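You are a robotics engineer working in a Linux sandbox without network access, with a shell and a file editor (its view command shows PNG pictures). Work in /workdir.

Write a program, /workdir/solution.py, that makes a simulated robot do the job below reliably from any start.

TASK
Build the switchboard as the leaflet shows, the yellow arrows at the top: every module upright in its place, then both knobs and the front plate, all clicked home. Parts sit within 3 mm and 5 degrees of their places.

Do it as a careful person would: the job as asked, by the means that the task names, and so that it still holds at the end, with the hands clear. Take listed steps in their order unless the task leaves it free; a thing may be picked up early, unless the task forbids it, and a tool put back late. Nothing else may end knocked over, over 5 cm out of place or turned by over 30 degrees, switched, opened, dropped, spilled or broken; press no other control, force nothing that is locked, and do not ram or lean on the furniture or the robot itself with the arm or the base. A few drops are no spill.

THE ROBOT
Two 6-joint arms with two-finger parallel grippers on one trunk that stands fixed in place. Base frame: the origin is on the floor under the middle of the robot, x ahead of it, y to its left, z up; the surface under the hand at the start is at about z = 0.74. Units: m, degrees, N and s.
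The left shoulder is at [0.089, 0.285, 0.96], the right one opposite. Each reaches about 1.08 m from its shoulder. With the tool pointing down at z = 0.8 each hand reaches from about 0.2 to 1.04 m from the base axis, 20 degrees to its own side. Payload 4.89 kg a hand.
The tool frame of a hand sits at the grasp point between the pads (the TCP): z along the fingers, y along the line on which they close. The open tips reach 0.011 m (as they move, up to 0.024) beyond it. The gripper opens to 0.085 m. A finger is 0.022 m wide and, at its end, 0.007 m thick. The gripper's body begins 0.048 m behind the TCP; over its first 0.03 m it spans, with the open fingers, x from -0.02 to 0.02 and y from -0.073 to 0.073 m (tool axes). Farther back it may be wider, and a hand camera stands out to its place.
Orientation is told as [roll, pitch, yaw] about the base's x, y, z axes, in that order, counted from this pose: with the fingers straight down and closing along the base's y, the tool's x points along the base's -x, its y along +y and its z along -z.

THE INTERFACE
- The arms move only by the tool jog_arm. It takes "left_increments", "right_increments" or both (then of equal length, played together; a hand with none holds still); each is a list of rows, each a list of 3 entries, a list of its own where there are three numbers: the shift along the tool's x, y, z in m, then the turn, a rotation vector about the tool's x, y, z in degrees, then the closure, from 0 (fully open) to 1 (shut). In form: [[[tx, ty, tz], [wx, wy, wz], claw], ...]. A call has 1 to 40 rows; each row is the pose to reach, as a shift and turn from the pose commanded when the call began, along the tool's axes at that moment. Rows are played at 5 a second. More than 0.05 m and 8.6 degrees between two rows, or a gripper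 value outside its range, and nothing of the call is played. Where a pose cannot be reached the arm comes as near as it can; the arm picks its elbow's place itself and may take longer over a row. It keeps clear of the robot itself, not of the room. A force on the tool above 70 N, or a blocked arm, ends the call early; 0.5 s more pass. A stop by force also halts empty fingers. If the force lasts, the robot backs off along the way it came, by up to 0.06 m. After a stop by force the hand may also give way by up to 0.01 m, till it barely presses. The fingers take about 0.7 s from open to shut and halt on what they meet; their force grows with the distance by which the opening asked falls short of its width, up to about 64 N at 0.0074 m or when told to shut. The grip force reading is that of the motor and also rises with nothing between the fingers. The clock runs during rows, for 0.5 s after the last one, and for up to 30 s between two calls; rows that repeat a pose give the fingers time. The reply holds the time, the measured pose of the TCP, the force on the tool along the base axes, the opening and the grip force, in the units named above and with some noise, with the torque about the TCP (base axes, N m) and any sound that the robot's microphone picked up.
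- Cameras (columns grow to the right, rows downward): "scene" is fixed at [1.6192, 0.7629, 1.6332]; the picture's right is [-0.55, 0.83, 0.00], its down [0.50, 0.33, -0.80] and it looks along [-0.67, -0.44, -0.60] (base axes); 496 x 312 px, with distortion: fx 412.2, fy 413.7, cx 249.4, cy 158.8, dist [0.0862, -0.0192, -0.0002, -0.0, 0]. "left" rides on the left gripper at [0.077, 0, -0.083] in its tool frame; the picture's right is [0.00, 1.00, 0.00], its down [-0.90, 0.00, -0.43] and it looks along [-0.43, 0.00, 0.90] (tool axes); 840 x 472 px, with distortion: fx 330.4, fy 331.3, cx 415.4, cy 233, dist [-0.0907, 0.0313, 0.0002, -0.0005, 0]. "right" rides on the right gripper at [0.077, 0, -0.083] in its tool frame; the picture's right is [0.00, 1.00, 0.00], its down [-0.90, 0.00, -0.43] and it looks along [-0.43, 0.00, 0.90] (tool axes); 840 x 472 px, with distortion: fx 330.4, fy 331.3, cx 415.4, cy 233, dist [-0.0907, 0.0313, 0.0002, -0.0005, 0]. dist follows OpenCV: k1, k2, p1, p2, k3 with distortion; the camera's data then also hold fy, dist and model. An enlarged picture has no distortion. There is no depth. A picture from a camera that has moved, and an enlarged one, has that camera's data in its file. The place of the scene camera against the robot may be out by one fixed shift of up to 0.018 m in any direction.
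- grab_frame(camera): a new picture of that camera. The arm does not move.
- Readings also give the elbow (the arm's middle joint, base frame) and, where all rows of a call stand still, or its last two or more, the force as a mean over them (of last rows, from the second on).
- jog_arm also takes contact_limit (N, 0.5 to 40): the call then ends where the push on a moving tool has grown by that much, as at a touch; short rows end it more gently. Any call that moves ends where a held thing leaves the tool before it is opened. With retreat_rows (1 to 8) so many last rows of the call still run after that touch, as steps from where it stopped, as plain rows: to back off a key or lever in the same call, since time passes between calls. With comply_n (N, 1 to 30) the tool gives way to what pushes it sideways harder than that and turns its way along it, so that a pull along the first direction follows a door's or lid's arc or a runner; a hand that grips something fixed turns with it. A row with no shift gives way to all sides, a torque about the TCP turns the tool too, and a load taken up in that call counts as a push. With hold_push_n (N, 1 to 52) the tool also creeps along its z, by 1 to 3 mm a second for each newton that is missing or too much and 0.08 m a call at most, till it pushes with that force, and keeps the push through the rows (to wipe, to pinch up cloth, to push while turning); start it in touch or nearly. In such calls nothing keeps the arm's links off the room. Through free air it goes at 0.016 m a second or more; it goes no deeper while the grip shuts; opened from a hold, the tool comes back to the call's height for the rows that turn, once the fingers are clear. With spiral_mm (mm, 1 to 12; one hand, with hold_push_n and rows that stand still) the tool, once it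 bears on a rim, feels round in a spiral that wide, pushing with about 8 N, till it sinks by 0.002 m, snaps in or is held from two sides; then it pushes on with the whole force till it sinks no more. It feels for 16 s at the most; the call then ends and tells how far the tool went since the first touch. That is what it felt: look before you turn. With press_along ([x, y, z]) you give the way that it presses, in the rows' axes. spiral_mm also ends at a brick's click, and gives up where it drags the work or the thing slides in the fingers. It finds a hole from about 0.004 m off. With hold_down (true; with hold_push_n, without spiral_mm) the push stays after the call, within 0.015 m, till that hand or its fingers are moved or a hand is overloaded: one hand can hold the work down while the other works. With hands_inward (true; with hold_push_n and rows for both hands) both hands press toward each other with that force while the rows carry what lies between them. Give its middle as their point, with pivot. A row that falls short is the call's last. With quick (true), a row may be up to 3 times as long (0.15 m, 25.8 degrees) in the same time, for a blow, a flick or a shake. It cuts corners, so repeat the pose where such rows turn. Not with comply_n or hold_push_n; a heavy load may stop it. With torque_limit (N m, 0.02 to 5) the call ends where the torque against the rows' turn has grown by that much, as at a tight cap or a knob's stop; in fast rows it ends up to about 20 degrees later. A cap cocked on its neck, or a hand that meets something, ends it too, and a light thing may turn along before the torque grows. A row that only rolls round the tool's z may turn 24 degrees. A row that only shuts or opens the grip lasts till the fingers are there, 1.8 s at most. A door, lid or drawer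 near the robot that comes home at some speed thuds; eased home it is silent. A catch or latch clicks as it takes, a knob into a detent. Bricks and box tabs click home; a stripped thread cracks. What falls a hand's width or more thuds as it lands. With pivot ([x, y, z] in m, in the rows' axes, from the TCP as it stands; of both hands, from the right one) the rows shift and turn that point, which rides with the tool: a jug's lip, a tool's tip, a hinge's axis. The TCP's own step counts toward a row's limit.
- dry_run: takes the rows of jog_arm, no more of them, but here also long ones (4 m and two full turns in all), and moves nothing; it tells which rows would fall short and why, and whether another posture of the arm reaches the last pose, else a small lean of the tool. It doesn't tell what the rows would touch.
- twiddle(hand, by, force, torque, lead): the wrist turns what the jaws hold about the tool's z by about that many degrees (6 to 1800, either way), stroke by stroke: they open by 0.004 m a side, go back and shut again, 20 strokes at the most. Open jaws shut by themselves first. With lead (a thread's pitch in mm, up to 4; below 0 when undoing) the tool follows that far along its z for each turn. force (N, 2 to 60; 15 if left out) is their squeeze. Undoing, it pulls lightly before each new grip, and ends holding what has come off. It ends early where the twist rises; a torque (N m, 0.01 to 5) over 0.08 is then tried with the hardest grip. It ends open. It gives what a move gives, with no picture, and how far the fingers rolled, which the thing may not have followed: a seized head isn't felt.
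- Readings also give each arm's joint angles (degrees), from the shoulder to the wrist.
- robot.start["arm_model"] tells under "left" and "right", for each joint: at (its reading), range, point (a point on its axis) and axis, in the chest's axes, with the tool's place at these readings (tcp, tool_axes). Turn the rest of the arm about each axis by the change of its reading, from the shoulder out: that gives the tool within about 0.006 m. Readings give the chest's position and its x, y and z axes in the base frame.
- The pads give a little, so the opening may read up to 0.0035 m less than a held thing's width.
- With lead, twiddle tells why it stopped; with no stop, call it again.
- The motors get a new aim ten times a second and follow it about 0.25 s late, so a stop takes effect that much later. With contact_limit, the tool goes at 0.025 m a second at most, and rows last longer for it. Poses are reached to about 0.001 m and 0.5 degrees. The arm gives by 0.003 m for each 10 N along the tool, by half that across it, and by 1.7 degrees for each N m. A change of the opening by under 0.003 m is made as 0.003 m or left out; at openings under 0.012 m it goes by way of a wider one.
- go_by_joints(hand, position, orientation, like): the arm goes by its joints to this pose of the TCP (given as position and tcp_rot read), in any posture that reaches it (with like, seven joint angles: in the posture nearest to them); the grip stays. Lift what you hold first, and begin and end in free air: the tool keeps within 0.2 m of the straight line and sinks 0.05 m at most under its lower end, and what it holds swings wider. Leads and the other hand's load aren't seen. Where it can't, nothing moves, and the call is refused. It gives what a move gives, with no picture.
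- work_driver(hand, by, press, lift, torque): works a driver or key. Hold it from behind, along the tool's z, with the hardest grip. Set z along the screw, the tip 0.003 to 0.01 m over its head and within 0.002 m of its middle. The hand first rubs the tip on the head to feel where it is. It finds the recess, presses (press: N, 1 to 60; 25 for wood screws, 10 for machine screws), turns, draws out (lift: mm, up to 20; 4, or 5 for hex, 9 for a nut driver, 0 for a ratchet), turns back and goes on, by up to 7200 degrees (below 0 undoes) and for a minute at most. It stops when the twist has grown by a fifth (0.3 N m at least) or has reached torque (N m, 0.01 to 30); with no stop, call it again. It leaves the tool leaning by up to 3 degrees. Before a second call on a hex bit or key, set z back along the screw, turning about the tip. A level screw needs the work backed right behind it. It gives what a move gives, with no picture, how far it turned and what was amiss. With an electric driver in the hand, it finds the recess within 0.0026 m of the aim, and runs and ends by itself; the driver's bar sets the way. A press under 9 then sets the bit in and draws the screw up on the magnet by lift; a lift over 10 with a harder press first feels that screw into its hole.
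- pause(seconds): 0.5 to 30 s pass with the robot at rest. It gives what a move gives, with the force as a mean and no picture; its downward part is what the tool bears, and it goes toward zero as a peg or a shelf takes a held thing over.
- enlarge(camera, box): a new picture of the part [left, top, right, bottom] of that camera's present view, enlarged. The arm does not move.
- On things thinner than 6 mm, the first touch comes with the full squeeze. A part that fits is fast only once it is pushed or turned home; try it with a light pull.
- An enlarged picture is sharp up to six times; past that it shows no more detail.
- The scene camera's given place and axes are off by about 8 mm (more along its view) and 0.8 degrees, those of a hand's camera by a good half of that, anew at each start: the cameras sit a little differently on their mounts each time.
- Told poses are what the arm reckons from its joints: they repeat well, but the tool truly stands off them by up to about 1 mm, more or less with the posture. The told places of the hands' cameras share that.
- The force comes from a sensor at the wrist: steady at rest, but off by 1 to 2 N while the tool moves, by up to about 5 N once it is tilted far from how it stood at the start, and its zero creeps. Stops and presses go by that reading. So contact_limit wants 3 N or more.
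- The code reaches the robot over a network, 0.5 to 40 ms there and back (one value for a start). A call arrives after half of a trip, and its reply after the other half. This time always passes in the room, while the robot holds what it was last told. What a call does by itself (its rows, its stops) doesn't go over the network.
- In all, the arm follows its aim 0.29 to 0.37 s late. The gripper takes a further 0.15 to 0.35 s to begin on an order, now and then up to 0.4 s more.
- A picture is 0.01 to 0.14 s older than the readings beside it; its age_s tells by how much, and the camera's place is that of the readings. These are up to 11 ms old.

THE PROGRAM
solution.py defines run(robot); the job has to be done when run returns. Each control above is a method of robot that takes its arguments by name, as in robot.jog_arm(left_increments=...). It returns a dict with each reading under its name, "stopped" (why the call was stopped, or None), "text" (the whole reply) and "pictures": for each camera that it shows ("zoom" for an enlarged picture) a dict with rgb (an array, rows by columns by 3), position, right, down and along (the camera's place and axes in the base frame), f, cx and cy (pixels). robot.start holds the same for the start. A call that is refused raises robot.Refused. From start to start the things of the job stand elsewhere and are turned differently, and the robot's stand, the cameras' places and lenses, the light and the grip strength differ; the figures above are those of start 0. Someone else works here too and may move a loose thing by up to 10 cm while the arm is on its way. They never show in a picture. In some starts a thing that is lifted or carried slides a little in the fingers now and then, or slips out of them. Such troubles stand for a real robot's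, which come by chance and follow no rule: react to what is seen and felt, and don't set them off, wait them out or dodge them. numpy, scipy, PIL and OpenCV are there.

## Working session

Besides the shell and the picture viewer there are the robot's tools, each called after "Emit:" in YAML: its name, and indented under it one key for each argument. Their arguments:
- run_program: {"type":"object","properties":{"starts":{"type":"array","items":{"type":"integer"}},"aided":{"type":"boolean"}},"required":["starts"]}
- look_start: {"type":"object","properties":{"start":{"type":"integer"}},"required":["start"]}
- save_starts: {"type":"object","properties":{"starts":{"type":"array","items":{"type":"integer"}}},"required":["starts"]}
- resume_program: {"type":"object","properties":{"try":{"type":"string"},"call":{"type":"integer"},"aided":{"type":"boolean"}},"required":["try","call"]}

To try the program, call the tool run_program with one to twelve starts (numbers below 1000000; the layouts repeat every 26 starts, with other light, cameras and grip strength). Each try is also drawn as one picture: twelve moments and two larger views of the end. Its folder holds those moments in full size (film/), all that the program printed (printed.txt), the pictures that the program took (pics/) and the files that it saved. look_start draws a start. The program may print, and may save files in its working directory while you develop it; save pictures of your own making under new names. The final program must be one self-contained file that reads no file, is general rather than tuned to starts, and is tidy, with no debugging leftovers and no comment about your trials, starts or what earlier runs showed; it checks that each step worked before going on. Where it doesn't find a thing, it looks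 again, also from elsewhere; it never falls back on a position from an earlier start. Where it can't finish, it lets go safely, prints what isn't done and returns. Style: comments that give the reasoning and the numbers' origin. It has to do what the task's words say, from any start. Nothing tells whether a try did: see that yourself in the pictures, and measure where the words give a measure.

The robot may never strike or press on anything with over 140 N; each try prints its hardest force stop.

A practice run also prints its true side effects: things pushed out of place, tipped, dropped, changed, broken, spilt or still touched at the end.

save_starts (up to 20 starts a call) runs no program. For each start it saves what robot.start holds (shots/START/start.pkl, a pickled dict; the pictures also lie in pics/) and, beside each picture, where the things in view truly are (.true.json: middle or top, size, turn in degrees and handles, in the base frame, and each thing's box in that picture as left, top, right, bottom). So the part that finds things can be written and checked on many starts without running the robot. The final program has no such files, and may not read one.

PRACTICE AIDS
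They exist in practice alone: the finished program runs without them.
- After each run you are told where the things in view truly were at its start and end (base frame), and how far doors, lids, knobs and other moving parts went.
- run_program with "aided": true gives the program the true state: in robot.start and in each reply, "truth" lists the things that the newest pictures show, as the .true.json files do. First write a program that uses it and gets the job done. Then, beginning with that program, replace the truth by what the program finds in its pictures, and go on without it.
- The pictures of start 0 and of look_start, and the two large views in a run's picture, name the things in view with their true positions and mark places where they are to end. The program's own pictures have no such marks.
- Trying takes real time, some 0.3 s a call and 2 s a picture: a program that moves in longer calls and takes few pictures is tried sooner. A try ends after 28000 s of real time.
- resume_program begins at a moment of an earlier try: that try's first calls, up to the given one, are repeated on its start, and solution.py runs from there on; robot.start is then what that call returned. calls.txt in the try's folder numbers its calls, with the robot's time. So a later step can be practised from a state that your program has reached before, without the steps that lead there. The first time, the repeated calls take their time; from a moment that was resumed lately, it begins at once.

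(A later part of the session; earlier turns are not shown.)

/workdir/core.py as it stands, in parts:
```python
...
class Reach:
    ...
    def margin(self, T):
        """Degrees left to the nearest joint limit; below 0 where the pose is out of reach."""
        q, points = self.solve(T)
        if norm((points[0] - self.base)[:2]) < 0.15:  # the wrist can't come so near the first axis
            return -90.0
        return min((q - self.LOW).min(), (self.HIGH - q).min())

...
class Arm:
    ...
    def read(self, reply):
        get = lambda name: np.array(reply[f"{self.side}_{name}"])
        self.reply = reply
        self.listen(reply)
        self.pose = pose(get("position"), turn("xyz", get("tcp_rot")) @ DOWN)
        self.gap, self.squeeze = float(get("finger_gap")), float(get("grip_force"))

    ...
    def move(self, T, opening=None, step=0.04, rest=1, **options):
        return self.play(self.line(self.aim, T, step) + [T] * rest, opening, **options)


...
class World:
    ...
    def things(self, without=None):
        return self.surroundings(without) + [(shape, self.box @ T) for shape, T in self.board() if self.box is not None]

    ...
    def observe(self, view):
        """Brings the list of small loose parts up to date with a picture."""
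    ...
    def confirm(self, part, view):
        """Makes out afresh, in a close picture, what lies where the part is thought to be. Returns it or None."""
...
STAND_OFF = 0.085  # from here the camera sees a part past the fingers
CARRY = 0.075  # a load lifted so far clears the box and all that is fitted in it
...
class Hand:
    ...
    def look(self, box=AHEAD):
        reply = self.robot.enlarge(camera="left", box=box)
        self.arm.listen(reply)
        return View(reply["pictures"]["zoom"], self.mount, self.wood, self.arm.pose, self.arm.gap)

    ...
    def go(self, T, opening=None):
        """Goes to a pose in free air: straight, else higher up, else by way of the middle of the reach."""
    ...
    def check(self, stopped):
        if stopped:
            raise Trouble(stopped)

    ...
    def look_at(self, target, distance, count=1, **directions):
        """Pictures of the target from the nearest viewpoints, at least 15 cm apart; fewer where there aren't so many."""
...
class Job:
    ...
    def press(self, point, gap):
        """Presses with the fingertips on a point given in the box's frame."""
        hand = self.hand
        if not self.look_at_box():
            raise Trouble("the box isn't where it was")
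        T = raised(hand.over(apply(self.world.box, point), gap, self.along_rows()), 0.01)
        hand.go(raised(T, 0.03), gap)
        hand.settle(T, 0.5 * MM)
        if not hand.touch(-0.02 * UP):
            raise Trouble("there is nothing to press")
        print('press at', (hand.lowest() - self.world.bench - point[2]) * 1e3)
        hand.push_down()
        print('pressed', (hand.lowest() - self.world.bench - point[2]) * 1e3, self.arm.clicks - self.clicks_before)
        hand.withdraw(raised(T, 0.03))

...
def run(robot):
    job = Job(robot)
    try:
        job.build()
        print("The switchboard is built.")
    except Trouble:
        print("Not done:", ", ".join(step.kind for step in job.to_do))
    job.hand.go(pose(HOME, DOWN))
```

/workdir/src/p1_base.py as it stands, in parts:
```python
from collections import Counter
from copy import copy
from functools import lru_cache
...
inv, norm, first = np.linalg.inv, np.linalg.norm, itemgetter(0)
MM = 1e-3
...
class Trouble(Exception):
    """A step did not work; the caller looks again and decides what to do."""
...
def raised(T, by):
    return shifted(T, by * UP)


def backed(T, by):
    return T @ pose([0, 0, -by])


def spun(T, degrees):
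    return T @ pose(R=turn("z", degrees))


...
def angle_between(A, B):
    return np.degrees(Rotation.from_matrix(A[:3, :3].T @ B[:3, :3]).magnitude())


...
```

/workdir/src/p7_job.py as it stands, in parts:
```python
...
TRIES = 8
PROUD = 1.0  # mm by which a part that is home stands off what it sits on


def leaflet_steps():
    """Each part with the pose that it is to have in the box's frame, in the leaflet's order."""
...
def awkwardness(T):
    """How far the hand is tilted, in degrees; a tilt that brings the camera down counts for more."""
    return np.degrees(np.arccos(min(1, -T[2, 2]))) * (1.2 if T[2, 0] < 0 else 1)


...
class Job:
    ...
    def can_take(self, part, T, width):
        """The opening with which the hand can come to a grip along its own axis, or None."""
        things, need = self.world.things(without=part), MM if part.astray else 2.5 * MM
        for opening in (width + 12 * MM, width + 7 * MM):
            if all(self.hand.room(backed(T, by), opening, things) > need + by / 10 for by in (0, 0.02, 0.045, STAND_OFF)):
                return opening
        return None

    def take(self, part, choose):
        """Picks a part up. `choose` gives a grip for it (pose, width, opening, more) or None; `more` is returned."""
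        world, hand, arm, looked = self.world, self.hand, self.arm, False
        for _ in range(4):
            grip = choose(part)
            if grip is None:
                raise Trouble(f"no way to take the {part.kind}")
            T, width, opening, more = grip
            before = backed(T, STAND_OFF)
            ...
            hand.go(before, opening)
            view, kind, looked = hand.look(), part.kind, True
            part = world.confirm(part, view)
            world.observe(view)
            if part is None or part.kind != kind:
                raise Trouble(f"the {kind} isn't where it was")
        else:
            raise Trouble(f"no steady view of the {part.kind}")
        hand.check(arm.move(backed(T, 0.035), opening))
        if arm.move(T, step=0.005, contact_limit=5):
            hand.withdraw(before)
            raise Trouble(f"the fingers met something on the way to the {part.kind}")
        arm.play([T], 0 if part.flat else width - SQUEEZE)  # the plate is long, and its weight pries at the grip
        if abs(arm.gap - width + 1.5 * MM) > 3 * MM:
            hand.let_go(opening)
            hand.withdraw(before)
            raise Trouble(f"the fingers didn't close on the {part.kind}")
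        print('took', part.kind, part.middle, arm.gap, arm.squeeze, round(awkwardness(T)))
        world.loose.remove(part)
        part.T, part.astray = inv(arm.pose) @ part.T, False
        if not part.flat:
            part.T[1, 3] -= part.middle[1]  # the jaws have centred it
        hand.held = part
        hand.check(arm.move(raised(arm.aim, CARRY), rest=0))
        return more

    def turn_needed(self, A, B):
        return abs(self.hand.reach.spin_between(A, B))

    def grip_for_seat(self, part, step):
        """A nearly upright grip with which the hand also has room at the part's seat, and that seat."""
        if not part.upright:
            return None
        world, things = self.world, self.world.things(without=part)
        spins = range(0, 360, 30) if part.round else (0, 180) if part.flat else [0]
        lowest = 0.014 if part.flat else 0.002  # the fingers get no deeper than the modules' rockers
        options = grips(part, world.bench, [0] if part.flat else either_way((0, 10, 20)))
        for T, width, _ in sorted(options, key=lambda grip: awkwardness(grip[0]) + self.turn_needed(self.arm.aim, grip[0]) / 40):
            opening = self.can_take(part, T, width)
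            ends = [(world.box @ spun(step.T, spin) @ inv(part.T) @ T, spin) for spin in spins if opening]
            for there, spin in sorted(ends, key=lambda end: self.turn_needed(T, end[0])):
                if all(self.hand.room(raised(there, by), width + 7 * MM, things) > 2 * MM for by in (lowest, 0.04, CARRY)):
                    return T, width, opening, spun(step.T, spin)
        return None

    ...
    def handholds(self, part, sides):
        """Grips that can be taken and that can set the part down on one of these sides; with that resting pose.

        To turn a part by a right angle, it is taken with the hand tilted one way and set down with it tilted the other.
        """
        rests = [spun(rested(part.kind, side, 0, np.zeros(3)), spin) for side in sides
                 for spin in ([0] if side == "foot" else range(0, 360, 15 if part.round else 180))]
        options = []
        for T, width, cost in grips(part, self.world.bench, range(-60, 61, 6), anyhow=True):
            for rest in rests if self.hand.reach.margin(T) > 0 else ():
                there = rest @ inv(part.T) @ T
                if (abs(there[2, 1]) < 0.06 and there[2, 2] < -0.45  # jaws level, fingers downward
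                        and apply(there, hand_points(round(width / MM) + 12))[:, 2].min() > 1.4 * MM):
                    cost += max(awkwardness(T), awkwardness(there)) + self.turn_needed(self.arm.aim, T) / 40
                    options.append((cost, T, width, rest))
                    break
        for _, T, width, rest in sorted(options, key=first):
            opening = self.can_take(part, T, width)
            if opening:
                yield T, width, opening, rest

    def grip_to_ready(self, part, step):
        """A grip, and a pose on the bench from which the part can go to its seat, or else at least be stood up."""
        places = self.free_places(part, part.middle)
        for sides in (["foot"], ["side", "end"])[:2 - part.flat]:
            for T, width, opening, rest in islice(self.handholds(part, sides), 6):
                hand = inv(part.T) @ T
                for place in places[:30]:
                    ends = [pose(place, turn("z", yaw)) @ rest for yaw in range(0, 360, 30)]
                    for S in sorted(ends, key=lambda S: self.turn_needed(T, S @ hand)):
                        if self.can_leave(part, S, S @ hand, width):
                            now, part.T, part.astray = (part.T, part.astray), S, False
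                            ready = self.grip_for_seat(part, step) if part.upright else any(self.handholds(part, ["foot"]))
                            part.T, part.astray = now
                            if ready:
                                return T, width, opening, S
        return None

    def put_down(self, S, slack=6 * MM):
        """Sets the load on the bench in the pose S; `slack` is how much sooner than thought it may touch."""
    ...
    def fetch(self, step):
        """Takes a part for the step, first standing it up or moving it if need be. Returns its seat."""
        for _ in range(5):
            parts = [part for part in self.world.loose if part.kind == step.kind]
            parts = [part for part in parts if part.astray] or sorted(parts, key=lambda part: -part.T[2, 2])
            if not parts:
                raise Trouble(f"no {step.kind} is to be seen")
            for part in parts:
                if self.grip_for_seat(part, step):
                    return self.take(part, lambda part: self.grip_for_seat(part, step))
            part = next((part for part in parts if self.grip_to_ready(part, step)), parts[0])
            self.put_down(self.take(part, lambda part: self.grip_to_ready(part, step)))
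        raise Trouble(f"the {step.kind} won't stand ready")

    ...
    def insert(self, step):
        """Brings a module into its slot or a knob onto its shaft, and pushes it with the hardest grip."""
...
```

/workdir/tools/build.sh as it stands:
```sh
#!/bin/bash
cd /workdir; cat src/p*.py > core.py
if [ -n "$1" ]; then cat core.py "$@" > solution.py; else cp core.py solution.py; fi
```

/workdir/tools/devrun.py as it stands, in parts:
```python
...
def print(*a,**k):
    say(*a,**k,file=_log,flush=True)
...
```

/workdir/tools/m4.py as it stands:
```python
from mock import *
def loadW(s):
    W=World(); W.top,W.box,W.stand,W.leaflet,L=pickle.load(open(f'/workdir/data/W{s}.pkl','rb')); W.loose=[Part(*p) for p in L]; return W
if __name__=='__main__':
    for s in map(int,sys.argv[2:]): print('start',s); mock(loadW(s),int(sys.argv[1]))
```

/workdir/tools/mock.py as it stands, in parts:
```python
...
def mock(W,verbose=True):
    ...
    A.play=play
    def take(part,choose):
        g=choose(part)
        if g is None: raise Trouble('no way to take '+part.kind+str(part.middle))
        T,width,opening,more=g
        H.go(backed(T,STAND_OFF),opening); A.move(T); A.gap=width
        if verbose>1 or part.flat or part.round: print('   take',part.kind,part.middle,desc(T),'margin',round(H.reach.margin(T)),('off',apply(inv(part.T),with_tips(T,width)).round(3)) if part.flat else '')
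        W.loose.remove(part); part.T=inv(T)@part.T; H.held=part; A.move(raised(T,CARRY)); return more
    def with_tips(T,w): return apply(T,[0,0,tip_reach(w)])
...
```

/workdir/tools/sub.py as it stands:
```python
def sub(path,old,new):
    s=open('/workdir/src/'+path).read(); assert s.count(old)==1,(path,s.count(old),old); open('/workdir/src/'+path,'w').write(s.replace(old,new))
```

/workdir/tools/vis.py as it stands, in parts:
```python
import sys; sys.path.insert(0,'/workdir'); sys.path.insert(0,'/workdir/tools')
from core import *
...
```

View /workdir/view/a.png

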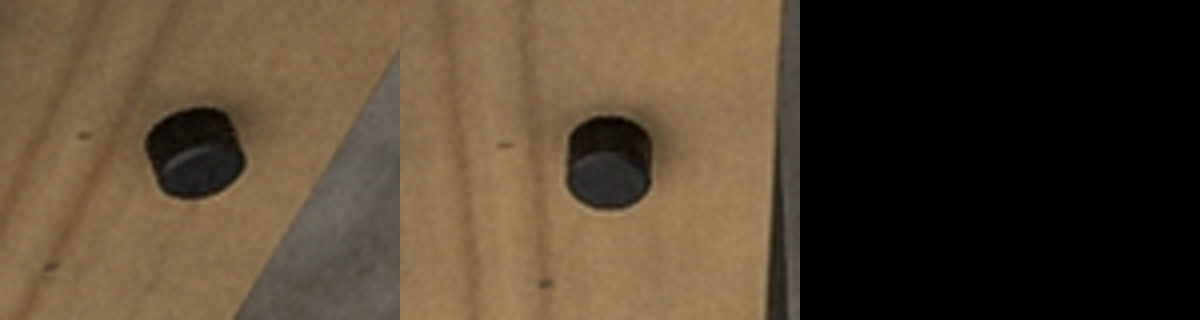

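```bash
cd /workdir && cat > /tmp/e.py <<'EOF'
import sys; sys.path.insert(0,'/workdir/tools')
from sub import sub
sub('p1_base.py','from collections import Counter\n','from collections import Counter, namedtuple\n')
sub('p7_job.py','''PROUD = 1.0  # mm by which a part that is home stands off what it sits on
''','''PROUD = 1.0  # mm by which a part that is home stands off what it sits on
# The hand's pose, the width held, the opening to come with, and where the part goes: to a seat or a spot on the bench.
Plan = namedtuple("Plan", "T width opening seat spot")
''')
sub('p7_job.py','''        things, need = self.world.things(without=part), MM if part.astray else 2.5 * MM
        for opening in (width + 12 * MM, width + 7 * MM):
''','''        things, need = self.world.things(without=part), MM if part.astray else 2.5 * MM
        if min(self.hand.reach.margin(P) for P in (T, raised(T, CARRY))) < 3:
            return None
        for opening in (width + 12 * MM, width + 7 * MM):
''')
s=open('/workdir/src/p7_job.py').read()
a=s.index('    def take(self, part, choose):'); b=s.index('        hand.check(arm.move(backed(T, 0.035), opening))')
s=s[:a]+'''    def approach(self, part, step):
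        """Brings the hand in front of a part, planning anew after each close look. Returns the part and the plan."""
        world, hand, arm, kind = self.world, self.hand, self.arm, part.kind
        for looks in range(5):
            plan = self.grip_for_seat(part, step) or self.grip_to_ready(part, step)
            if plan:
                before = backed(plan.T, STAND_OFF)
                if looks and norm(before[:3, 3] - arm.aim[:3, 3]) < 0.025 and angle_between(before, arm.aim) < 16:
                    return part, plan
                hand.go(before, plan.opening)
                views = [hand.look()]
            else:  # from afar it may have been seen wrongly
                views = [] if looks else hand.look_at(part.middle, 0.33 if part.flat else 0.22)
            if not views:
                break
            part = world.confirm(part, views[0])
            world.observe(views[0])
            if part is None or part.kind != kind:
                raise Trouble(f"the {kind} isn't where it was")
        raise Trouble(f"no way to take the {kind}")

    def take(self, part, plan):
        world, hand, arm = self.world, self.hand, self.arm
        T, width, opening, before = plan.T, plan.width, plan.opening, backed(plan.T, STAND_OFF)
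'''+s[b:]
open('/workdir/src/p7_job.py','w').write(s)
sub('p7_job.py','''        hand.check(arm.move(raised(arm.aim, CARRY), rest=0))
        return more
''','''        hand.check(arm.move(raised(arm.aim, CARRY), rest=0))
''')
sub('p7_job.py','return T, width, opening, spun(step.T, spin)','return Plan(T, width, opening, spun(step.T, spin), None)')
sub('p7_job.py','''                                return T, width, opening, S
''','''                                return Plan(T, width, opening, None, S)
''')
sub('p7_job.py','''            for part in parts:
                if self.grip_for_seat(part, step):
                    return self.take(part, lambda part: self.grip_for_seat(part, step))
            part = next((part for part in parts if self.grip_to_ready(part, step)), parts[0])
            self.put_down(self.take(part, lambda part: self.grip_to_ready(part, step)))
''','''            easy = (part for way in (self.grip_for_seat, self.grip_to_ready) for part in parts if way(part, step))
            part, plan = self.approach(next(easy, parts[0]), step)
            self.take(part, plan)
            if plan.spot is None:
                return plan.seat
            self.put_down(plan.spot)
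''')
sub('p7_job.py','''        for T, width, _ in sorted(options, key=lambda grip: awkwardness(grip[0]) + self.turn_needed(self.arm.aim, grip[0]) / 40):''',
'''        for T, width, _ in sorted(options, key=lambda grip: awkwardness(grip[0]) + self.effort(grip[0])):''')
sub('p7_job.py','''cost += max(awkwardness(T), awkwardness(there)) + self.turn_needed(self.arm.aim, T) / 40''','''cost += max(awkwardness(T), awkwardness(there)) + self.effort(T)''')
sub('p7_job.py','''    def grip_for_seat(self, part, step):''','''    def effort(self, T):
        """A cost, in degrees of tilt, for turning the wrist far and for working near a joint's limit."""
        return self.turn_needed(self.arm.aim, T) / 40 + max(0, 15 - self.hand.reach.margin(raised(T, CARRY)))

    def grip_for_seat(self, part, step):''')
m=open('/workdir/tools/mock.py').read()
a=m.index('    def take(part,choose):'); b=m.index('        H.go(backed(T,STAND_OFF),opening); A.move(T)')
m=m[:a]+'''    def approach(part,step):
        g=J.grip_for_seat(part,step) or J.grip_to_ready(part,step)
        if g is None: raise Trouble('no way to take '+part.kind+str(part.middle))
        return part,g
    J.approach=approach
    def take(part,g):
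        T,width,opening=g[:3]
'''+m[b:]
m=m.replace('A.move(raised(T,CARRY)); return more','A.move(raised(T,CARRY))')
open('/workdir/tools/mock.py','w').write(m)
EOF
python3 /tmp/e.py && tools/build.sh && cd tools && python3 mock.py 8 | head -8; python3 m4.py 1 0 8 11 17
```

```text
start 8
plate 23.0 0.6376716808371484 [1.083 0.182 0.763]
   BAD light switch light switch [0.531 0.351 0.758] [-2.   1.7 -0.5] 4.8 0 1.65 0.58
  extra front plate [1.083 0.182 0.767] 0.0 0.0
  extra white knob [ 0.379 -0.271  0.754] 1.56 0.38
  extra black knob [1.113 0.385 0.752] 0.75 0.66
   take white knob [0.997 0.379 0.748] [0.994 0.377 0.769 yaw -150 pitch 10] margin 17 
   seat white knob [0.882 0.180 0.827 yaw -144 pitch 10]
start 0
   take white knob [1.024 0.297 0.748] [1.017 0.301 0.768 yaw 150 pitch 20] margin 21 
   seat white knob [0.902 0.241 0.826 yaw 150 pitch 20]
   take black knob [1.096 0.276 0.748] [1.083 0.283 0.767 yaw 150 pitch 42] margin 13 
   put [0.804 0.062 0.748] [0.797 0.050 0.767 yaw -120 pitch 42]
   take black knob [0.804 0.062 0.748] [0.804 0.062 0.769 yaw -120 pitch 0] margin 42 
   take front plate [1.086 0.131 0.767] [1.054 0.098 0.790 yaw 0 pitch -42] margin 3 ('off', array([0.016, 0.033, 0.009]))
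   put [0.612 0.062 0.744] [0.580 0.029 0.767 yaw 0 pitch -42]
   take front plate [0.612 0.062 0.744] [0.612 0.029 0.767 yaw 0 pitch 0] margin 59 ('off', array([0.   , 0.033, 0.003]))
   seat front plate [0.863 0.204 0.814 yaw -0 pitch 0]
   rows 966
start 8
   take white knob [0.997 0.379 0.748] [0.994 0.377 0.769 yaw -150 pitch 10] margin 17 
   seat white knob [0.882 0.180 0.827 yaw -144 pitch 10]
   TROUBLE black knob no way to take black knob[1.113 0.385 0.752]
   take front plate [1.083 0.182 0.767] [1.075 0.215 0.790 yaw 1 pitch -42] margin 14 ('off', array([-0.008, -0.033,  0.009]))
   put [0.548 0.254 0.744] [0.525 0.279 0.767 yaw 30 pitch -42]
   take front plate [0.548 0.254 0.744] [0.532 0.283 0.767 yaw 30 pitch 0] margin 27 ('off', array([-0.   , -0.033,  0.003]))
   seat front plate [0.837 0.210 0.814 yaw 6 pitch 0]
   rows 954
start 11
   take white knob [0.851 0.565 0.748] [0.851 0.565 0.769 yaw 135 pitch 0] margin 45 
   take black knob [0.965 0.645 0.748] [0.961 0.646 0.769 yaw 165 pitch 10] margin 21 
   seat black knob [0.873 0.302 0.827 yaw 146 pitch 10]
   take front plate [1.028 0.506 0.767] [1.007 0.531 0.791 yaw 45 pitch -18] margin 17 ('off', array([-0.01 , -0.033,  0.005]))
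   put [0.676 0.126 0.744] [0.649 0.145 0.768 yaw 60 pitch -18]
   take front plate [0.676 0.126 0.744] [0.647 0.143 0.767 yaw 60 pitch 0] margin 54 ('off', array([-0.   , -0.033,  0.003]))
   seat front plate [0.822 0.312 0.814 yaw 131 pitch 0]
   rows 943
start 17
   take white knob [0.822 0.558 0.748] [0.822 0.558 0.769 yaw 45 pitch 0] margin 48 
   take black knob [0.974 0.662 0.748] [0.970 0.661 0.769 yaw 15 pitch -10] margin 17 
   seat black knob [0.899 0.356 0.827 yaw 3 pitch -10]
   take front plate [1.029 0.507 0.767] [1.007 0.533 0.791 yaw -134 pitch 18] margin 17 ('off', array([-0.01 , -0.033,  0.005]))
   put [0.644 0.126 0.744] [0.617 0.145 0.768 yaw -120 pitch 18]
   take front plate [0.644 0.126 0.744] [0.673 0.110 0.767 yaw -120 pitch 0] margin 58 ('off', array([-0.   ,  0.033,  0.003]))
   seat front plate [0.896 0.301 0.814 yaw -132 pitch 0]
   rows 955
```

```bash
cd /workdir && cat > tools/rs.py <<'EOF'
"""short summary of run folders: python3 tools/rs.py 016"""
import sys,glob,re
for d in sorted(sum([glob.glob(f'/workdir/runs/{a}*') for a in sys.argv[1:]],[]),key=lambda d:(d.split('_')[0],int(d.split('start')[-1]))):
    try: L=open(d+'/log.txt').read().splitlines()
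    except OSError: print(d,'no log'); continue
    step='setup'; n=0; t=0; out=[]; call=0; snaps=0; thuds=0
    for l in L:
        if l.startswith('  #'):
            w=l.split(); call=w[0]
            if w[1]!='look': t=float(w[1])
            snaps+='snap' in l; 
            if 'heard' in l and 'snap' not in l: out.append(f'   {call} {step}: '+l[l.index('heard'):][:60])
        elif l.startswith('=='): n+=1; step=f'{n}.{l[3:]}'
        elif l.startswith(('Trouble','astray','Not done','Traceback','The switch')) or l.startswith('press at') and n<17 or 'Error' in l or 'Refused' in l: out.append(f'   {call} {step}: {l[:130]}')
    print(d.split('/')[-1],f't={t:.0f} calls={call} snaps={snaps}'); print('\n'.join(out))
EOF
python3 tools/rs.py 015; tools/build.sh tools/devrun.py
```

```text
015_start0 t=795 calls=#488 snaps=17
   #39 1.two-way switch: Trouble: the box isn't where it was
   #217 7.fan regulator: Trouble: stopped in row 2 (left hand): the held thing left the tool; the commanded pose is now the measured one
   #286 10.dimmer: Trouble: stopped in row 7 (left hand): the held thing left the tool; the commanded pose is now the measured one
   #487 17.front plate: The switchboard is built.
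015_start11 t=434 calls=#268 snaps=6
   #167 7.fan regulator: Trouble: the fan regulator slipped out
   #187 7.fan regulator: Trouble: no fan regulator is to be seen
   #207 7.fan regulator: Trouble: no fan regulator is to be seen
   #227 7.fan regulator: Trouble: no fan regulator is to be seen
   #247 7.fan regulator: Trouble: no fan regulator is to be seen
   #267 7.fan regulator: Trouble: no fan regulator is to be seen
   #267 7.fan regulator: Not done: fan regulator, light switch, light switch, dimmer, five-pin insert, power switch, charger, five-pin insert, white knob, 
```

Emit:
run_program:
  starts: [1,2,3,4,5,6,7,8,9,10,11,12]

```text
start 1: the program ran to its end; ended at 1031 s after 568 calls; force stops 0; side effects: sb outlet13 is still touched; picture: runs/016_start1/film.png
truly, at the start (base frame, m): switchboard box middle [0.86, 0.078, 0.763], turned -170.0 degrees; two-way switch middle [0.561, 0.28, 0.758], turned 142.0 degrees; light switch middle [0.69, 0.298, 0.751], turned 177.0 degrees; light switch middle [0.504, 0.184, 0.758], turned 169.0 degrees; light switch middle [0.667, 0.105, 0.758], turned 139.0 degrees; bell push middle [0.545, -0.056, 0.751], turned -29.0 degrees; two-way switch middle [0.386, 0.136, 0.751], turned 30.0 degrees; fan regulator middle [0.373, 0.284, 0.762], turned 138.0 degrees; light switch middle [0.547, 0.037, 0.751], turned 92.0 degrees; light switch middle [0.489, 0.307, 0.758], turned -158.0 degrees; light dimmer middle [0.618, -0.027, 0.762], turned -84.0 degrees; five-pin insert middle [0.568, 0.126, 0.756], turned 154.0 degrees; power switch middle [0.452, 0.193, 0.758], turned 168.0 degrees; phone charger insert middle [0.691, 0.179, 0.75], turned 47.0 degrees; five-pin insert middle [0.843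, 0.277, 0.756], turned -81.0 degrees; white fan knob middle [0.902, 0.252, 0.748], turned -173.0 degrees
truly, at the end (base frame, m): switchboard box middle [0.864, 0.076, 0.763], turned -170.0 degrees; two-way switch middle [0.931, 0.021, 0.783], turned -170.0 degrees; light switch middle [0.875, 0.078, 0.783], turned -170.0 degrees; light switch middle [0.886, 0.013, 0.783], turned -170.0 degrees; light switch middle [0.908, 0.017, 0.783], turned -170.0 degrees; bell push middle [0.842, 0.006, 0.783], turned -170.0 degrees; two-way switch middle [0.82, 0.002, 0.783], turned -170.0 degrees; fan regulator middle [0.908, 0.084, 0.787], turned -170.0 degrees; light switch middle [0.853, 0.074, 0.783], turned -170.0 degrees; light switch middle [0.864, 0.009, 0.783], turned -170.0 degrees; light dimmer middle [0.819, 0.069, 0.787], turned -170.0 degrees; five-pin insert middle [0.897, 0.149, 0.782], turned -170.0 degrees; power switch middle [0.452, 0.193, 0.758], turned 168.0 degrees; phone charger insert middle [0.691, 0.179, 0.75], turned 47.0 degrees; five-pin insert middle [0.62, 0.32, 0.97], turned 180.0 degrees; white fan knob middle [0.902, 0.252, 0.748], turned -173.0 degrees

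start 2: the program ran to its end; ended at 473 s after 276 calls; force stops 0; side effects: none; picture: runs/016_start2/film.png
truly, at the start (base frame, m): switchboard box middle [0.804, 0.195, 0.763], turned -177.0 degrees; two-way switch middle [0.575, 0.171, 0.758], turned -156.0 degrees; light switch middle [0.666, 0.331, 0.758], turned -173.0 degrees; light switch middle [0.524, -0.005, 0.758], turned 166.0 degrees; light switch middle [0.638, 0.137, 0.751], turned -33.0 degrees; bell push middle [0.464, 0.042, 0.751], turned -3.0 degrees; two-way switch middle [0.4, 0.133, 0.758], turned 177.0 degrees; fan regulator middle [0.732, 0.011, 0.762], turned 80.0 degrees; light switch middle [0.586, -0.034, 0.758], turned 171.0 degrees; light switch middle [0.496, 0.3, 0.758], turned 149.0 degrees; light dimmer middle [0.423, 0.283, 0.762], turned 122.0 degrees; five-pin insert middle [0.587, 0.309, 0.756], turned -130.0 degrees; power switch middle [0.446, 0.211, 0.758], turned 146.0 degrees; phone charger insert middle [0.819, -0.01, 0.75], turned 50.0 degrees; five-pin insert middle [0.344, 0.234, 0.756], turned -146.0 degrees; white fan knob middle [0.978, 0.279, 0.748], turned 144.0 degrees
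truly, at the end (base frame, m): switchboard box middle [0.81, 0.193, 0.763], turned -176.0 degrees; two-way switch middle [0.871, 0.131, 0.783], turned -176.0 degrees; light switch middle [0.826, 0.128, 0.783], turned -176.0 degrees; light switch middle [0.822, 0.194, 0.783], turned -176.0 degrees; light switch middle [0.638, 0.137, 0.751], turned -33.0 degrees; bell push middle [0.781, 0.125, 0.783], turned -176.0 degrees; two-way switch middle [0.759, 0.124, 0.783], turned -176.0 degrees; fan regulator middle [0.855, 0.196, 0.787], turned -176.0 degrees; light switch middle [0.848, 0.13, 0.783], turned -176.0 degrees; light switch middle [0.804, 0.127, 0.783], turned -176.0 degrees; light dimmer middle [0.423, 0.283, 0.762], turned 122.0 degrees; five-pin insert middle [0.587, 0.309, 0.756], turned -130.0 degrees; power switch middle [0.446, 0.211, 0.758], turned 146.0 degrees; phone charger insert middle [0.819, -0.01, 0.75], turned 50.0 degrees; five-pin insert middle [0.344, 0.234, 0.756], turned -146.0 degrees; white fan knob middle [0.978, 0.279, 0.748], turned 144.0 degrees

start 3: the program ran to its end; ended at 717 s after 414 calls; force stops 0; side effects: none; picture: runs/016_start3/film.png
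truly, at the start (base frame, m): switchboard box middle [0.805, 0.212, 0.763], turned 179.0 degrees; two-way switch middle [0.649, 0.194, 0.758], turned -153.0 degrees; light switch middle [0.675, 0.284, 0.758], turned 160.0 degrees; light switch middle [0.479, 0.069, 0.758], turned -164.0 degrees; light switch middle [0.78, -0.038, 0.758], turned 167.0 degrees; bell push middle [0.407, 0.047, 0.751], turned 41.0 degrees; two-way switch middle [0.386, 0.169, 0.751], turned -44.0 degrees; fan regulator middle [0.605, 0.294, 0.762], turned -129.0 degrees; light switch middle [0.579, 0.16, 0.758], turned 152.0 degrees; light switch middle [0.524, 0.334, 0.758], turned -168.0 degrees; light dimmer middle [0.756, 0.039, 0.762], turned 65.0 degrees; five-pin insert middle [0.438, 0.315, 0.756], turned -73.0 degrees; power switch middle [0.477, 0.222, 0.758], turned 147.0 degrees; phone charger insert middle [0.849, 0.052, 0.75], turned -18.0 degrees; five-pin insert middle [0.546, -0.032, 0.756], turned -79.0 degrees; white fan knob middle [0.959, 0.225, 0.748], turned -82.0 degrees
truly, at the end (base frame, m): switchboard box middle [0.85, 0.278, 0.763], turned 179.0 degrees; two-way switch middle [0.905, 0.211, 0.783], turned 179.0 degrees; light switch middle [0.86, 0.212, 0.783], turned 179.0 degrees; light switch middle [0.861, 0.278, 0.783], turned 179.0 degrees; light switch middle [0.838, 0.212, 0.783], turned 179.0 degrees; bell push middle [0.815, 0.213, 0.783], turned 179.0 degrees; two-way switch middle [0.793, 0.213, 0.783], turned 179.0 degrees; fan regulator middle [0.895, 0.277, 0.787], turned 179.0 degrees; light switch middle [0.839, 0.278, 0.783], turned 179.0 degrees; light switch middle [0.883, 0.212, 0.783], turned 179.0 degrees; light dimmer middle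 [0.805, 0.279, 0.787], turned 179.0 degrees; five-pin insert middle [0.806, 0.345, 0.781], turned 179.0 degrees; power switch middle [0.862, 0.344, 0.783], turned 179.0 degrees; phone charger insert middle [0.84, 0.344, 0.781], turned 179.0 degrees; five-pin insert middle [0.896, 0.343, 0.781], turned 179.0 degrees; white fan knob middle [0.959, 0.225, 0.748], turned -82.0 degrees

start 4: the program ran to its end; ended at 495 s after 279 calls; force stops 0; side effects: none; picture: runs/016_start4/film.png
truly, at the start (base frame, m): switchboard box middle [0.82, 0.233, 0.763], turned -178.0 degrees; two-way switch middle [0.657, 0.2, 0.758], turned 151.0 degrees; light switch middle [0.685, 0.344, 0.758], turned -171.0 degrees; light switch middle [0.512, 0.158, 0.751], turned -52.0 degrees; light switch middle [0.683, 0.067, 0.758], turned -169.0 degrees; bell push middle [0.395, 0.045, 0.751], turned -61.0 degrees; two-way switch middle [0.562, 0.245, 0.751], turned -94.0 degrees; fan regulator middle [0.82, 0.05, 0.762], turned -179.0 degrees; light switch middle [0.585, 0.051, 0.758], turned -161.0 degrees; light switch middle [0.49, 0.23, 0.758], turned 146.0 degrees; light dimmer middle [0.438, 0.343, 0.762], turned -168.0 degrees; five-pin insert middle [0.293, 0.308, 0.756], turned -96.0 degrees; power switch middle [0.44, 0.268, 0.758], turned 175.0 degrees; phone charger insert middle [0.58, 0.183, 0.75], turned -171.0 degrees; five-pin insert middle [0.584, 0.335, 0.756], turned 77.0 degrees; white fan knob middle [0.928, 0.391, 0.748], turned -163.0 degrees
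truly, at the end (base frame, m): switchboard box middle [0.824, 0.231, 0.763], turned -177.0 degrees; two-way switch middle [0.884, 0.168, 0.783], turned -177.0 degrees; light switch middle [0.836, 0.232, 0.783], turned -177.0 degrees; light switch middle [0.512, 0.158, 0.751], turned -52.0 degrees; light switch middle [0.817, 0.165, 0.783], turned -177.0 degrees; bell push middle [0.794, 0.164, 0.783], turned -177.0 degrees; two-way switch middle [0.772, 0.163, 0.783], turned -177.0 degrees; fan regulator middle [0.869, 0.234, 0.787], turned -177.0 degrees; light switch middle [0.839, 0.166, 0.783], turned -177.0 degrees; light switch middle [0.861, 0.167, 0.783], turned -177.0 degrees; light dimmer middle [0.438, 0.343, 0.762], turned -168.0 degrees; five-pin insert middle [0.293, 0.308, 0.756], turned -96.0 degrees; power switch middle [0.44, 0.268, 0.758], turned 175.0 degrees; phone charger insert middle [0.58, 0.183, 0.75], turned -171.0 degrees; five-pin insert middle [0.584, 0.335, 0.756], turned 77.0 degrees; white fan knob middle [0.928, 0.391, 0.748], turned -163.0 degrees

start 5: the program ran to its end; ended at 649 s after 389 calls; force stops 0; side effects: none; picture: runs/016_start5/film.png
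truly, at the start (base frame, m): switchboard box middle [0.819, 0.32, 0.763], turned -136.0 degrees; two-way switch middle [0.679, 0.166, 0.758], turned -142.0 degrees; light switch middle [0.678, 0.273, 0.751], turned 33.0 degrees; light switch middle [0.687, 0.005, 0.751], turned -117.0 degrees; light switch middle [0.756, 0.17, 0.758], turned -128.0 degrees; bell push middle [0.556, 0.049, 0.751], turned -161.0 degrees; two-way switch middle [0.601, -0.025, 0.758], turned -126.0 degrees; fan regulator middle [0.538, 0.266, 0.762], turned -56.0 degrees; light switch middle [0.727, 0.065, 0.758], turned -154.0 degrees; light switch middle [0.514, 0.184, 0.758], turned -129.0 degrees; light dimmer middle [0.809, -0.008, 0.762], turned 50.0 degrees; five-pin insert middle [0.723, 0.472, 0.756], turned -134.0 degrees; power switch middle [0.596, 0.154, 0.758], turned -154.0 degrees; phone charger insert middle [0.889, 0.44, 0.75], turned -153.0 degrees; five-pin insert middle [0.463, 0.154, 0.756], turned -131.0 degrees; white fan knob middle [0.863, 0.55, 0.748], turned -155.0 degrees
truly, at the end (base frame, m): switchboard box middle [0.829, 0.321, 0.763], turned -135.0 degrees; two-way switch middle [0.836, 0.235, 0.783], turned -135.0 degrees; light switch middle [0.837, 0.329, 0.783], turned -136.0 degrees; light switch middle [0.821, 0.313, 0.783], turned -135.0 degrees; light switch middle [0.867, 0.266, 0.783], turned -135.0 degrees; bell push middle [0.851, 0.251, 0.783], turned -135.0 degrees; two-way switch middle [0.915, 0.314, 0.783], turned -135.0 degrees; fan regulator middle [0.861, 0.353, 0.787], turned -135.0 degrees; light switch middle [0.883, 0.282, 0.783], turned -135.0 degrees; light switch middle [0.899, 0.298, 0.783], turned -135.0 degrees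; light dimmer middle [0.797, 0.289, 0.787], turned -135.0 degrees; five-pin insert middle [0.814, 0.4, 0.781], turned -135.0 degrees; power switch middle [0.79, 0.376, 0.783], turned -135.0 degrees; phone charger insert middle [0.774, 0.36, 0.781], turned -135.0 degrees; five-pin insert middle [0.75, 0.336, 0.781], turned -135.0 degrees; white fan knob middle [0.861, 0.353, 0.806], turned -137.0 degrees

start 6: the program ran to its end; ended at 741 s after 405 calls; force stops 0; side effects: none; picture: runs/016_start6/film.png
truly, at the start (base frame, m): switchboard box middle [0.819, 0.084, 0.763], turned -171.0 degrees; two-way switch middle [0.562, 0.214, 0.758], turned -159.0 degrees; light switch middle [0.715, 0.325, 0.758], turned -175.0 degrees; light switch middle [0.533, 0.085, 0.758], turned -162.0 degrees; light switch middle [0.637, 0.023, 0.758], turned 172.0 degrees; bell push middle [0.628, 0.214, 0.751], turned 45.0 degrees; two-way switch middle [0.456, 0.056, 0.751], turned 56.0 degrees; fan regulator middle [0.743, 0.253, 0.762], turned -98.0 degrees; light switch middle [0.661, -0.057, 0.758], turned -175.0 degrees; light switch middle [0.559, 0.312, 0.751], turned -139.0 degrees; light dimmer middle [0.431, 0.277, 0.762], turned -104.0 degrees; five-pin insert middle [0.646, 0.122, 0.756], turned 10.0 degrees; power switch middle [0.471, 0.197, 0.758], turned 162.0 degrees; phone charger insert middle [0.487, 0.338, 0.75], turned -89.0 degrees; five-pin insert middle [0.343, 0.16, 0.756], turned -154.0 degrees; white fan knob middle [0.969, 0.323, 0.748], turned 42.0 degrees
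truly, at the end (base frame, m): switchboard box middle [0.824, 0.082, 0.763], turned -170.0 degrees; two-way switch middle [0.89, 0.026, 0.783], turned -170.0 degrees; light switch middle [0.824, 0.015, 0.783], turned -170.0 degrees; light switch middle [0.533, 0.085, 0.758], turned -162.0 degrees; light switch middle [0.868, 0.023, 0.783], turned -170.0 degrees; bell push middle [0.801, 0.011, 0.783], turned -170.0 degrees; two-way switch middle [0.779, 0.008, 0.783], turned -170.0 degrees; fan regulator middle [0.807, 0.144, 0.799], turned -170.0 degrees; light switch middle [0.846, 0.019, 0.783], turned -170.0 degrees; light switch middle [0.559, 0.312, 0.751], turned -139.0 degrees; light dimmer middle [0.431, 0.277, 0.762], turned -104.0 degrees; five-pin insert middle [0.646, 0.122, 0.756], turned 10.0 degrees; power switch middle [0.471, 0.197, 0.758], turned 162.0 degrees; phone charger insert middle [0.487, 0.338, 0.75], turned -89.0 degrees; five-pin insert middle [0.343, 0.16, 0.756], turned -154.0 degrees; white fan knob middle [0.969, 0.323, 0.748], turned 42.0 degrees

start 7: the program ran to its end; ended at 631 s after 360 calls; force stops 0; side effects: none; picture: runs/016_start7/film.png
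truly, at the start (base frame, m): switchboard box middle [0.804, 0.046, 0.763], turned 178.0 degrees; two-way switch middle [0.647, 0.118, 0.758], turned -162.0 degrees; light switch middle [0.595, 0.198, 0.758], turned -172.0 degrees; light switch middle [0.528, 0.106, 0.751], turned 22.0 degrees; light switch middle [0.65, 0.006, 0.758], turned 163.0 degrees; bell push middle [0.346, 0.286, 0.751], turned 138.0 degrees; two-way switch middle [0.444, 0.256, 0.758], turned 163.0 degrees; fan regulator middle [0.456, -0.091, 0.762], turned 135.0 degrees; light switch middle [0.603, -0.003, 0.758], turned 174.0 degrees; light switch middle [0.525, 0.301, 0.758], turned -159.0 degrees; light dimmer middle [0.843, 0.246, 0.762], turned 55.0 degrees; five-pin insert middle [0.764, 0.208, 0.756], turned -70.0 degrees; power switch middle [0.499, 0.207, 0.758], turned -167.0 degrees; phone charger insert middle [0.524, 0.015, 0.75], turned 33.0 degrees; five-pin insert middle [0.758, 0.317, 0.756], turned 88.0 degrees; white fan knob middle [0.92, 0.3, 0.748], turned -142.0 degrees
truly, at the end (base frame, m): switchboard box middle [0.816, 0.042, 0.763], turned 178.0 degrees; two-way switch middle [0.758, -0.022, 0.783], turned 178.0 degrees; light switch middle [0.825, -0.025, 0.783], turned 178.0 degrees; light switch middle [0.805, 0.042, 0.783], turned 178.0 degrees; light switch middle [0.803, -0.024, 0.783], turned 178.0 degrees; bell push middle [0.78, -0.023, 0.783], turned 178.0 degrees; two-way switch middle [0.87, -0.026, 0.783], turned 178.0 degrees; fan regulator middle [0.861, 0.04, 0.787], turned 178.0 degrees; light switch middle [0.827, 0.041, 0.783], turned 178.0 degrees; light switch middle [0.847, -0.025, 0.783], turned 178.0 degrees; light dimmer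 middle [0.771, 0.043, 0.787], turned 178.0 degrees; five-pin insert middle [0.863, 0.106, 0.781], turned 178.0 degrees; power switch middle [0.829, 0.107, 0.783], turned 178.0 degrees; phone charger insert middle [0.807, 0.108, 0.781], turned 178.0 degrees; five-pin insert middle [0.773, 0.109, 0.781], turned 178.0 degrees; white fan knob middle [0.861, 0.04, 0.806], turned -149.0 degrees

start 8: the program ran to its end; ended at 859 s after 460 calls; force stops 0; side effects: none; picture: runs/016_start8/film.png
truly, at the start (base frame, m): switchboard box middle [0.84, 0.177, 0.763], turned -175.0 degrees; two-way switch middle [0.525, 0.269, 0.751], turned -6.0 degrees; light switch middle [0.585, 0.288, 0.758], turned 166.0 degrees; light switch middle [0.523, 0.139, 0.758], turned 170.0 degrees; light switch middle [0.695, 0.071, 0.751], turned -129.0 degrees; bell push middle [0.31, 0.232, 0.751], turned -28.0 degrees; two-way switch middle [0.406, 0.089, 0.758], turned 174.0 degrees; fan regulator middle [0.405, 0.331, 0.762], turned -115.0 degrees; light switch middle [0.575, 0.191, 0.758], turned 170.0 degrees; light switch middle [0.531, 0.351, 0.758], turned 175.0 degrees; light dimmer middle [0.765, 0.356, 0.762], turned 45.0 degrees; five-pin insert middle [0.603, 0.381, 0.756], turned -58.0 degrees; power switch middle [0.418, 0.259, 0.758], turned 154.0 degrees; phone charger insert middle [0.653, 0.188, 0.75], turned -125.0 degrees; five-pin insert middle [0.577, -0.03, 0.756], turned -152.0 degrees; white fan knob middle [0.998, 0.377, 0.748], turned 165.0 degrees
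truly, at the end (base frame, m): switchboard box middle [0.848, 0.175, 0.763], turned -174.0 degrees; two-way switch middle [0.799, 0.103, 0.783], turned -174.0 degrees; light switch middle [0.866, 0.11, 0.783], turned -174.0 degrees; light switch middle [0.888, 0.113, 0.783], turned -174.0 degrees; light switch middle [0.837, 0.174, 0.783], turned -174.0 degrees; bell push middle [0.821, 0.106, 0.783], turned -174.0 degrees; two-way switch middle [0.911, 0.115, 0.783], turned -174.0 degrees; fan regulator middle [0.893, 0.179, 0.787], turned -174.0 degrees; light switch middle [0.843, 0.108, 0.783], turned -174.0 degrees; light switch middle [0.859, 0.176, 0.783], turned -174.0 degrees; light dimmer middle [0.803, 0.17, 0.787], turned -174.0 degrees; five-pin insert middle [0.886, 0.245, 0.781], turned -174.0 degrees; power switch middle [0.852, 0.242, 0.783], turned -174.0 degrees; phone charger insert middle [0.83, 0.239, 0.781], turned -174.0 degrees; five-pin insert middle [0.661, -0.034, 0.759], turned -62.0 degrees; white fan knob middle [0.998, 0.377, 0.748], turned 165.0 degrees

start 9: the program ran to its end; ended at 980 s after 549 calls; force stops 0; side effects: none; picture: runs/016_start9/film.png
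truly, at the start (base frame, m): switchboard box middle [0.843, 0.249, 0.763], turned -179.0 degrees; two-way switch middle [0.573, 0.193, 0.758], turned 163.0 degrees; light switch middle [0.668, 0.346, 0.751], turned 151.0 degrees; light switch middle [0.521, 0.25, 0.758], turned 159.0 degrees; light switch middle [0.681, 0.102, 0.751], turned -5.0 degrees; bell push middle [0.358, 0.371, 0.751], turned -57.0 degrees; two-way switch middle [0.445, 0.294, 0.758], turned -146.0 degrees; fan regulator middle [0.591, 0.355, 0.762], turned 26.0 degrees; light switch middle [0.542, 0.087, 0.758], turned 177.0 degrees; light switch middle [0.521, 0.38, 0.758], turned -176.0 degrees; light dimmer middle [0.686, 0.022, 0.762], turned -107.0 degrees; five-pin insert middle [0.541, 0.006, 0.756], turned -46.0 degrees; power switch middle [0.462, 0.362, 0.758], turned 175.0 degrees; phone charger insert middle [0.769, 0.089, 0.75], turned -104.0 degrees; five-pin insert middle [0.662, 0.21, 0.756], turned -100.0 degrees; white fan knob middle [1.001, 0.354, 0.748], turned 8.0 degrees
truly, at the end (base frame, m): switchboard box middle [0.852, 0.248, 0.763], turned -178.0 degrees; two-way switch middle [0.798, 0.18, 0.783], turned -178.0 degrees; light switch middle [0.863, 0.248, 0.783], turned -178.0 degrees; light switch middle [0.888, 0.183, 0.783], turned -178.0 degrees; light switch middle [0.841, 0.247, 0.783], turned -178.0 degrees; bell push middle [0.82, 0.181, 0.783], turned -179.0 degrees; two-way switch middle [0.91, 0.183, 0.783], turned -178.0 degrees; fan regulator middle [0.897, 0.249, 0.787], turned -178.0 degrees; light switch middle [0.843, 0.181, 0.783], turned -178.0 degrees; light switch middle [0.865, 0.182, 0.783], turned -178.0 degrees; light dimmer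 middle [0.807, 0.246, 0.787], turned -178.0 degrees; five-pin insert middle [0.895, 0.315, 0.781], turned -179.0 degrees; power switch middle [0.862, 0.314, 0.783], turned -178.0 degrees; phone charger insert middle [0.839, 0.313, 0.781], turned -179.0 degrees; five-pin insert middle [0.805, 0.312, 0.781], turned -178.0 degrees; white fan knob middle [0.897, 0.249, 0.806], turned 8.0 degrees

start 10: the program ran to its end; ended at 690 s after 410 calls; force stops 0; side effects: none; picture: runs/016_start10/film.png
truly, at the start (base frame, m): switchboard box middle [0.857, 0.153, 0.763], turned 96.0 degrees; two-way switch middle [0.652, 0.205, 0.758], turned -166.0 degrees; light switch middle [0.654, 0.315, 0.758], turned -168.0 degrees; light switch middle [0.481, 0.037, 0.758], turned -149.0 degrees; light switch middle [0.578, 0.143, 0.758], turned 144.0 degrees; bell push middle [0.775, 0.319, 0.751], turned 79.0 degrees; two-way switch middle [0.406, 0.153, 0.758], turned 163.0 degrees; fan regulator middle [0.697, 0.138, 0.762], turned -165.0 degrees; light switch middle [0.627, 0.064, 0.751], turned -32.0 degrees; light switch middle [0.593, 0.318, 0.751], turned -162.0 degrees; light dimmer middle [0.53, 0.23, 0.762], turned -20.0 degrees; five-pin insert middle [0.402, 0.3, 0.756], turned 115.0 degrees; power switch middle [0.45, 0.228, 0.758], turned -177.0 degrees; phone charger insert middle [0.848, 0.304, 0.75], turned 149.0 degrees; five-pin insert middle [0.305, 0.143, 0.756], turned 2.0 degrees; white fan knob middle [1.034, 0.296, 0.748], turned -164.0 degrees
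truly, at the end (base frame, m): switchboard box middle [0.877, 0.153, 0.763], turned 96.0 degrees; two-way switch middle [0.806, 0.202, 0.783], turned 96.0 degrees; light switch middle [0.815, 0.113, 0.783], turned 96.0 degrees; light switch middle [0.811, 0.158, 0.783], turned 96.0 degrees; light switch middle [0.813, 0.135, 0.783], turned 96.0 degrees; bell push middle [0.808, 0.18, 0.783], turned 96.0 degrees; two-way switch middle [0.818, 0.09, 0.783], turned 96.0 degrees; fan regulator middle [0.882, 0.109, 0.787], turned 96.0 degrees; light switch middle [0.879, 0.142, 0.783], turned 96.0 degrees; light switch middle [0.876, 0.165, 0.783], turned 96.0 degrees; light dimmer middle [0.873, 0.198, 0.787], turned 96.0 degrees; five-pin insert middle [0.938, 0.205, 0.781], turned 96.0 degrees; power switch middle [0.944, 0.149, 0.783], turned 96.0 degrees; phone charger insert middle [0.942, 0.171, 0.781], turned 96.0 degrees; five-pin insert middle [0.948, 0.116, 0.781], turned 96.0 degrees; white fan knob middle [0.882, 0.109, 0.806], turned -161.0 degrees

start 11: the program ran to its end; ended at 912 s after 478 calls; force stops 0; side effects: none; picture: runs/016_start11/film.png
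truly, at the start (base frame, m): switchboard box middle [0.847, 0.334, 0.763], turned -49.0 degrees; two-way switch middle [0.668, 0.129, 0.758], turned -126.0 degrees; light switch middle [0.706, 0.412, 0.758], turned -125.0 degrees; light switch middle [0.631, 0.046, 0.758], turned -148.0 degrees; light switch middle [0.791, 0.155, 0.751], turned -68.0 degrees; bell push middle [0.749, -0.034, 0.751], turned 76.0 degrees; two-way switch middle [0.566, 0.175, 0.758], turned -135.0 degrees; fan regulator middle [0.459, 0.046, 0.762], turned -41.0 degrees; light switch middle [0.718, 0.185, 0.758], turned -134.0 degrees; light switch middle [0.589, 0.315, 0.758], turned -158.0 degrees; light dimmer middle [0.607, -0.057, 0.762], turned 104.0 degrees; five-pin insert middle [0.399, 0.164, 0.756], turned -178.0 degrees; power switch middle [0.485, 0.119, 0.758], turned -165.0 degrees; phone charger insert middle [0.719, 0.041, 0.75], turned 29.0 degrees; five-pin insert middle [0.639, 0.377, 0.756], turned 48.0 degrees; white fan knob middle [0.851, 0.565, 0.748], turned -133.0 degrees
truly, at the end (base frame, m): switchboard box middle [0.855, 0.336, 0.763], turned -50.0 degrees; two-way switch middle [0.868, 0.422, 0.783], turned -50.0 degrees; light switch middle [0.912, 0.371, 0.783], turned -49.0 degrees; light switch middle [0.883, 0.405, 0.783], turned -50.0 degrees; light switch middle [0.862, 0.328, 0.783], turned -50.0 degrees; bell push middle [0.927, 0.353, 0.783], turned -50.0 degrees; two-way switch middle [0.941, 0.336, 0.783], turned -50.0 degrees; fan regulator middle [0.825, 0.37, 0.787], turned -50.0 degrees; light switch middle [0.897, 0.388, 0.783], turned -50.0 degrees; light switch middle [0.847, 0.345, 0.783], turned -50.0 degrees; light dimmer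 middle [0.885, 0.304, 0.806], turned -41.0 degrees; five-pin insert middle [0.399, 0.164, 0.756], turned -178.0 degrees; power switch middle [0.485, 0.119, 0.758], turned -165.0 degrees; phone charger insert middle [0.719, 0.041, 0.75], turned 29.0 degrees; five-pin insert middle [0.639, 0.377, 0.756], turned 48.0 degrees; white fan knob middle [0.851, 0.565, 0.748], turned -133.0 degrees

start 12: the program ran to its end; ended at 1118 s after 597 calls; force stops 0; side effects: none; picture: runs/016_start12/film.png
truly, at the start (base frame, m): switchboard box middle [0.873, 0.249, 0.763], turned 179.0 degrees; two-way switch middle [0.561, 0.273, 0.758], turned 169.0 degrees; light switch middle [0.726, 0.303, 0.751], turned 152.0 degrees; light switch middle [0.499, 0.081, 0.751], turned 172.0 degrees; light switch middle [0.741, 0.012, 0.751], turned -83.0 degrees; bell push middle [0.347, 0.057, 0.751], turned -28.0 degrees; two-way switch middle [0.415, 0.15, 0.751], turned 70.0 degrees; fan regulator middle [0.849, 0.068, 0.762], turned 166.0 degrees; light switch middle [0.675, 0.025, 0.758], turned -169.0 degrees; light switch middle [0.53, 0.182, 0.758], turned 156.0 degrees; light dimmer middle [0.756, 0.088, 0.762], turned 68.0 degrees; five-pin insert middle [0.622, 0.138, 0.756], turned 172.0 degrees; power switch middle [0.44, 0.241, 0.758], turned 166.0 degrees; phone charger insert middle [0.862, 0.002, 0.75], turned 82.0 degrees; five-pin insert middle [0.482, -0.074, 0.756], turned -44.0 degrees; white fan knob middle [1.008, 0.289, 0.748], turned 70.0 degrees
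truly, at the end (base frame, m): switchboard box middle [0.881, 0.247, 0.763], turned 180.0 degrees; two-way switch middle [0.937, 0.181, 0.783], turned 180.0 degrees; light switch middle [0.892, 0.247, 0.783], turned 180.0 degrees; light switch middle [0.869, 0.247, 0.783], turned 180.0 degrees; light switch middle [0.869, 0.181, 0.783], turned 180.0 degrees; bell push middle [0.847, 0.181, 0.783], turned 180.0 degrees; two-way switch middle [0.824, 0.181, 0.783], turned -180.0 degrees; fan regulator middle [0.926, 0.247, 0.787], turned 180.0 degrees; light switch middle [0.892, 0.181, 0.783], turned 180.0 degrees; light switch middle [0.914, 0.181, 0.783], turned 180.0 degrees; light dimmer middle [0.836, 0.247, 0.787], turned 180.0 degrees; five-pin insert middle [0.926, 0.313, 0.781], turned 180.0 degrees; power switch middle [0.892, 0.313, 0.783], turned 180.0 degrees; phone charger insert middle [0.87, 0.313, 0.781], turned 180.0 degrees; five-pin insert middle [0.836, 0.313, 0.781], turned 180.0 degrees; white fan knob middle [0.926, 0.247, 0.806], turned 72.0 degrees
```

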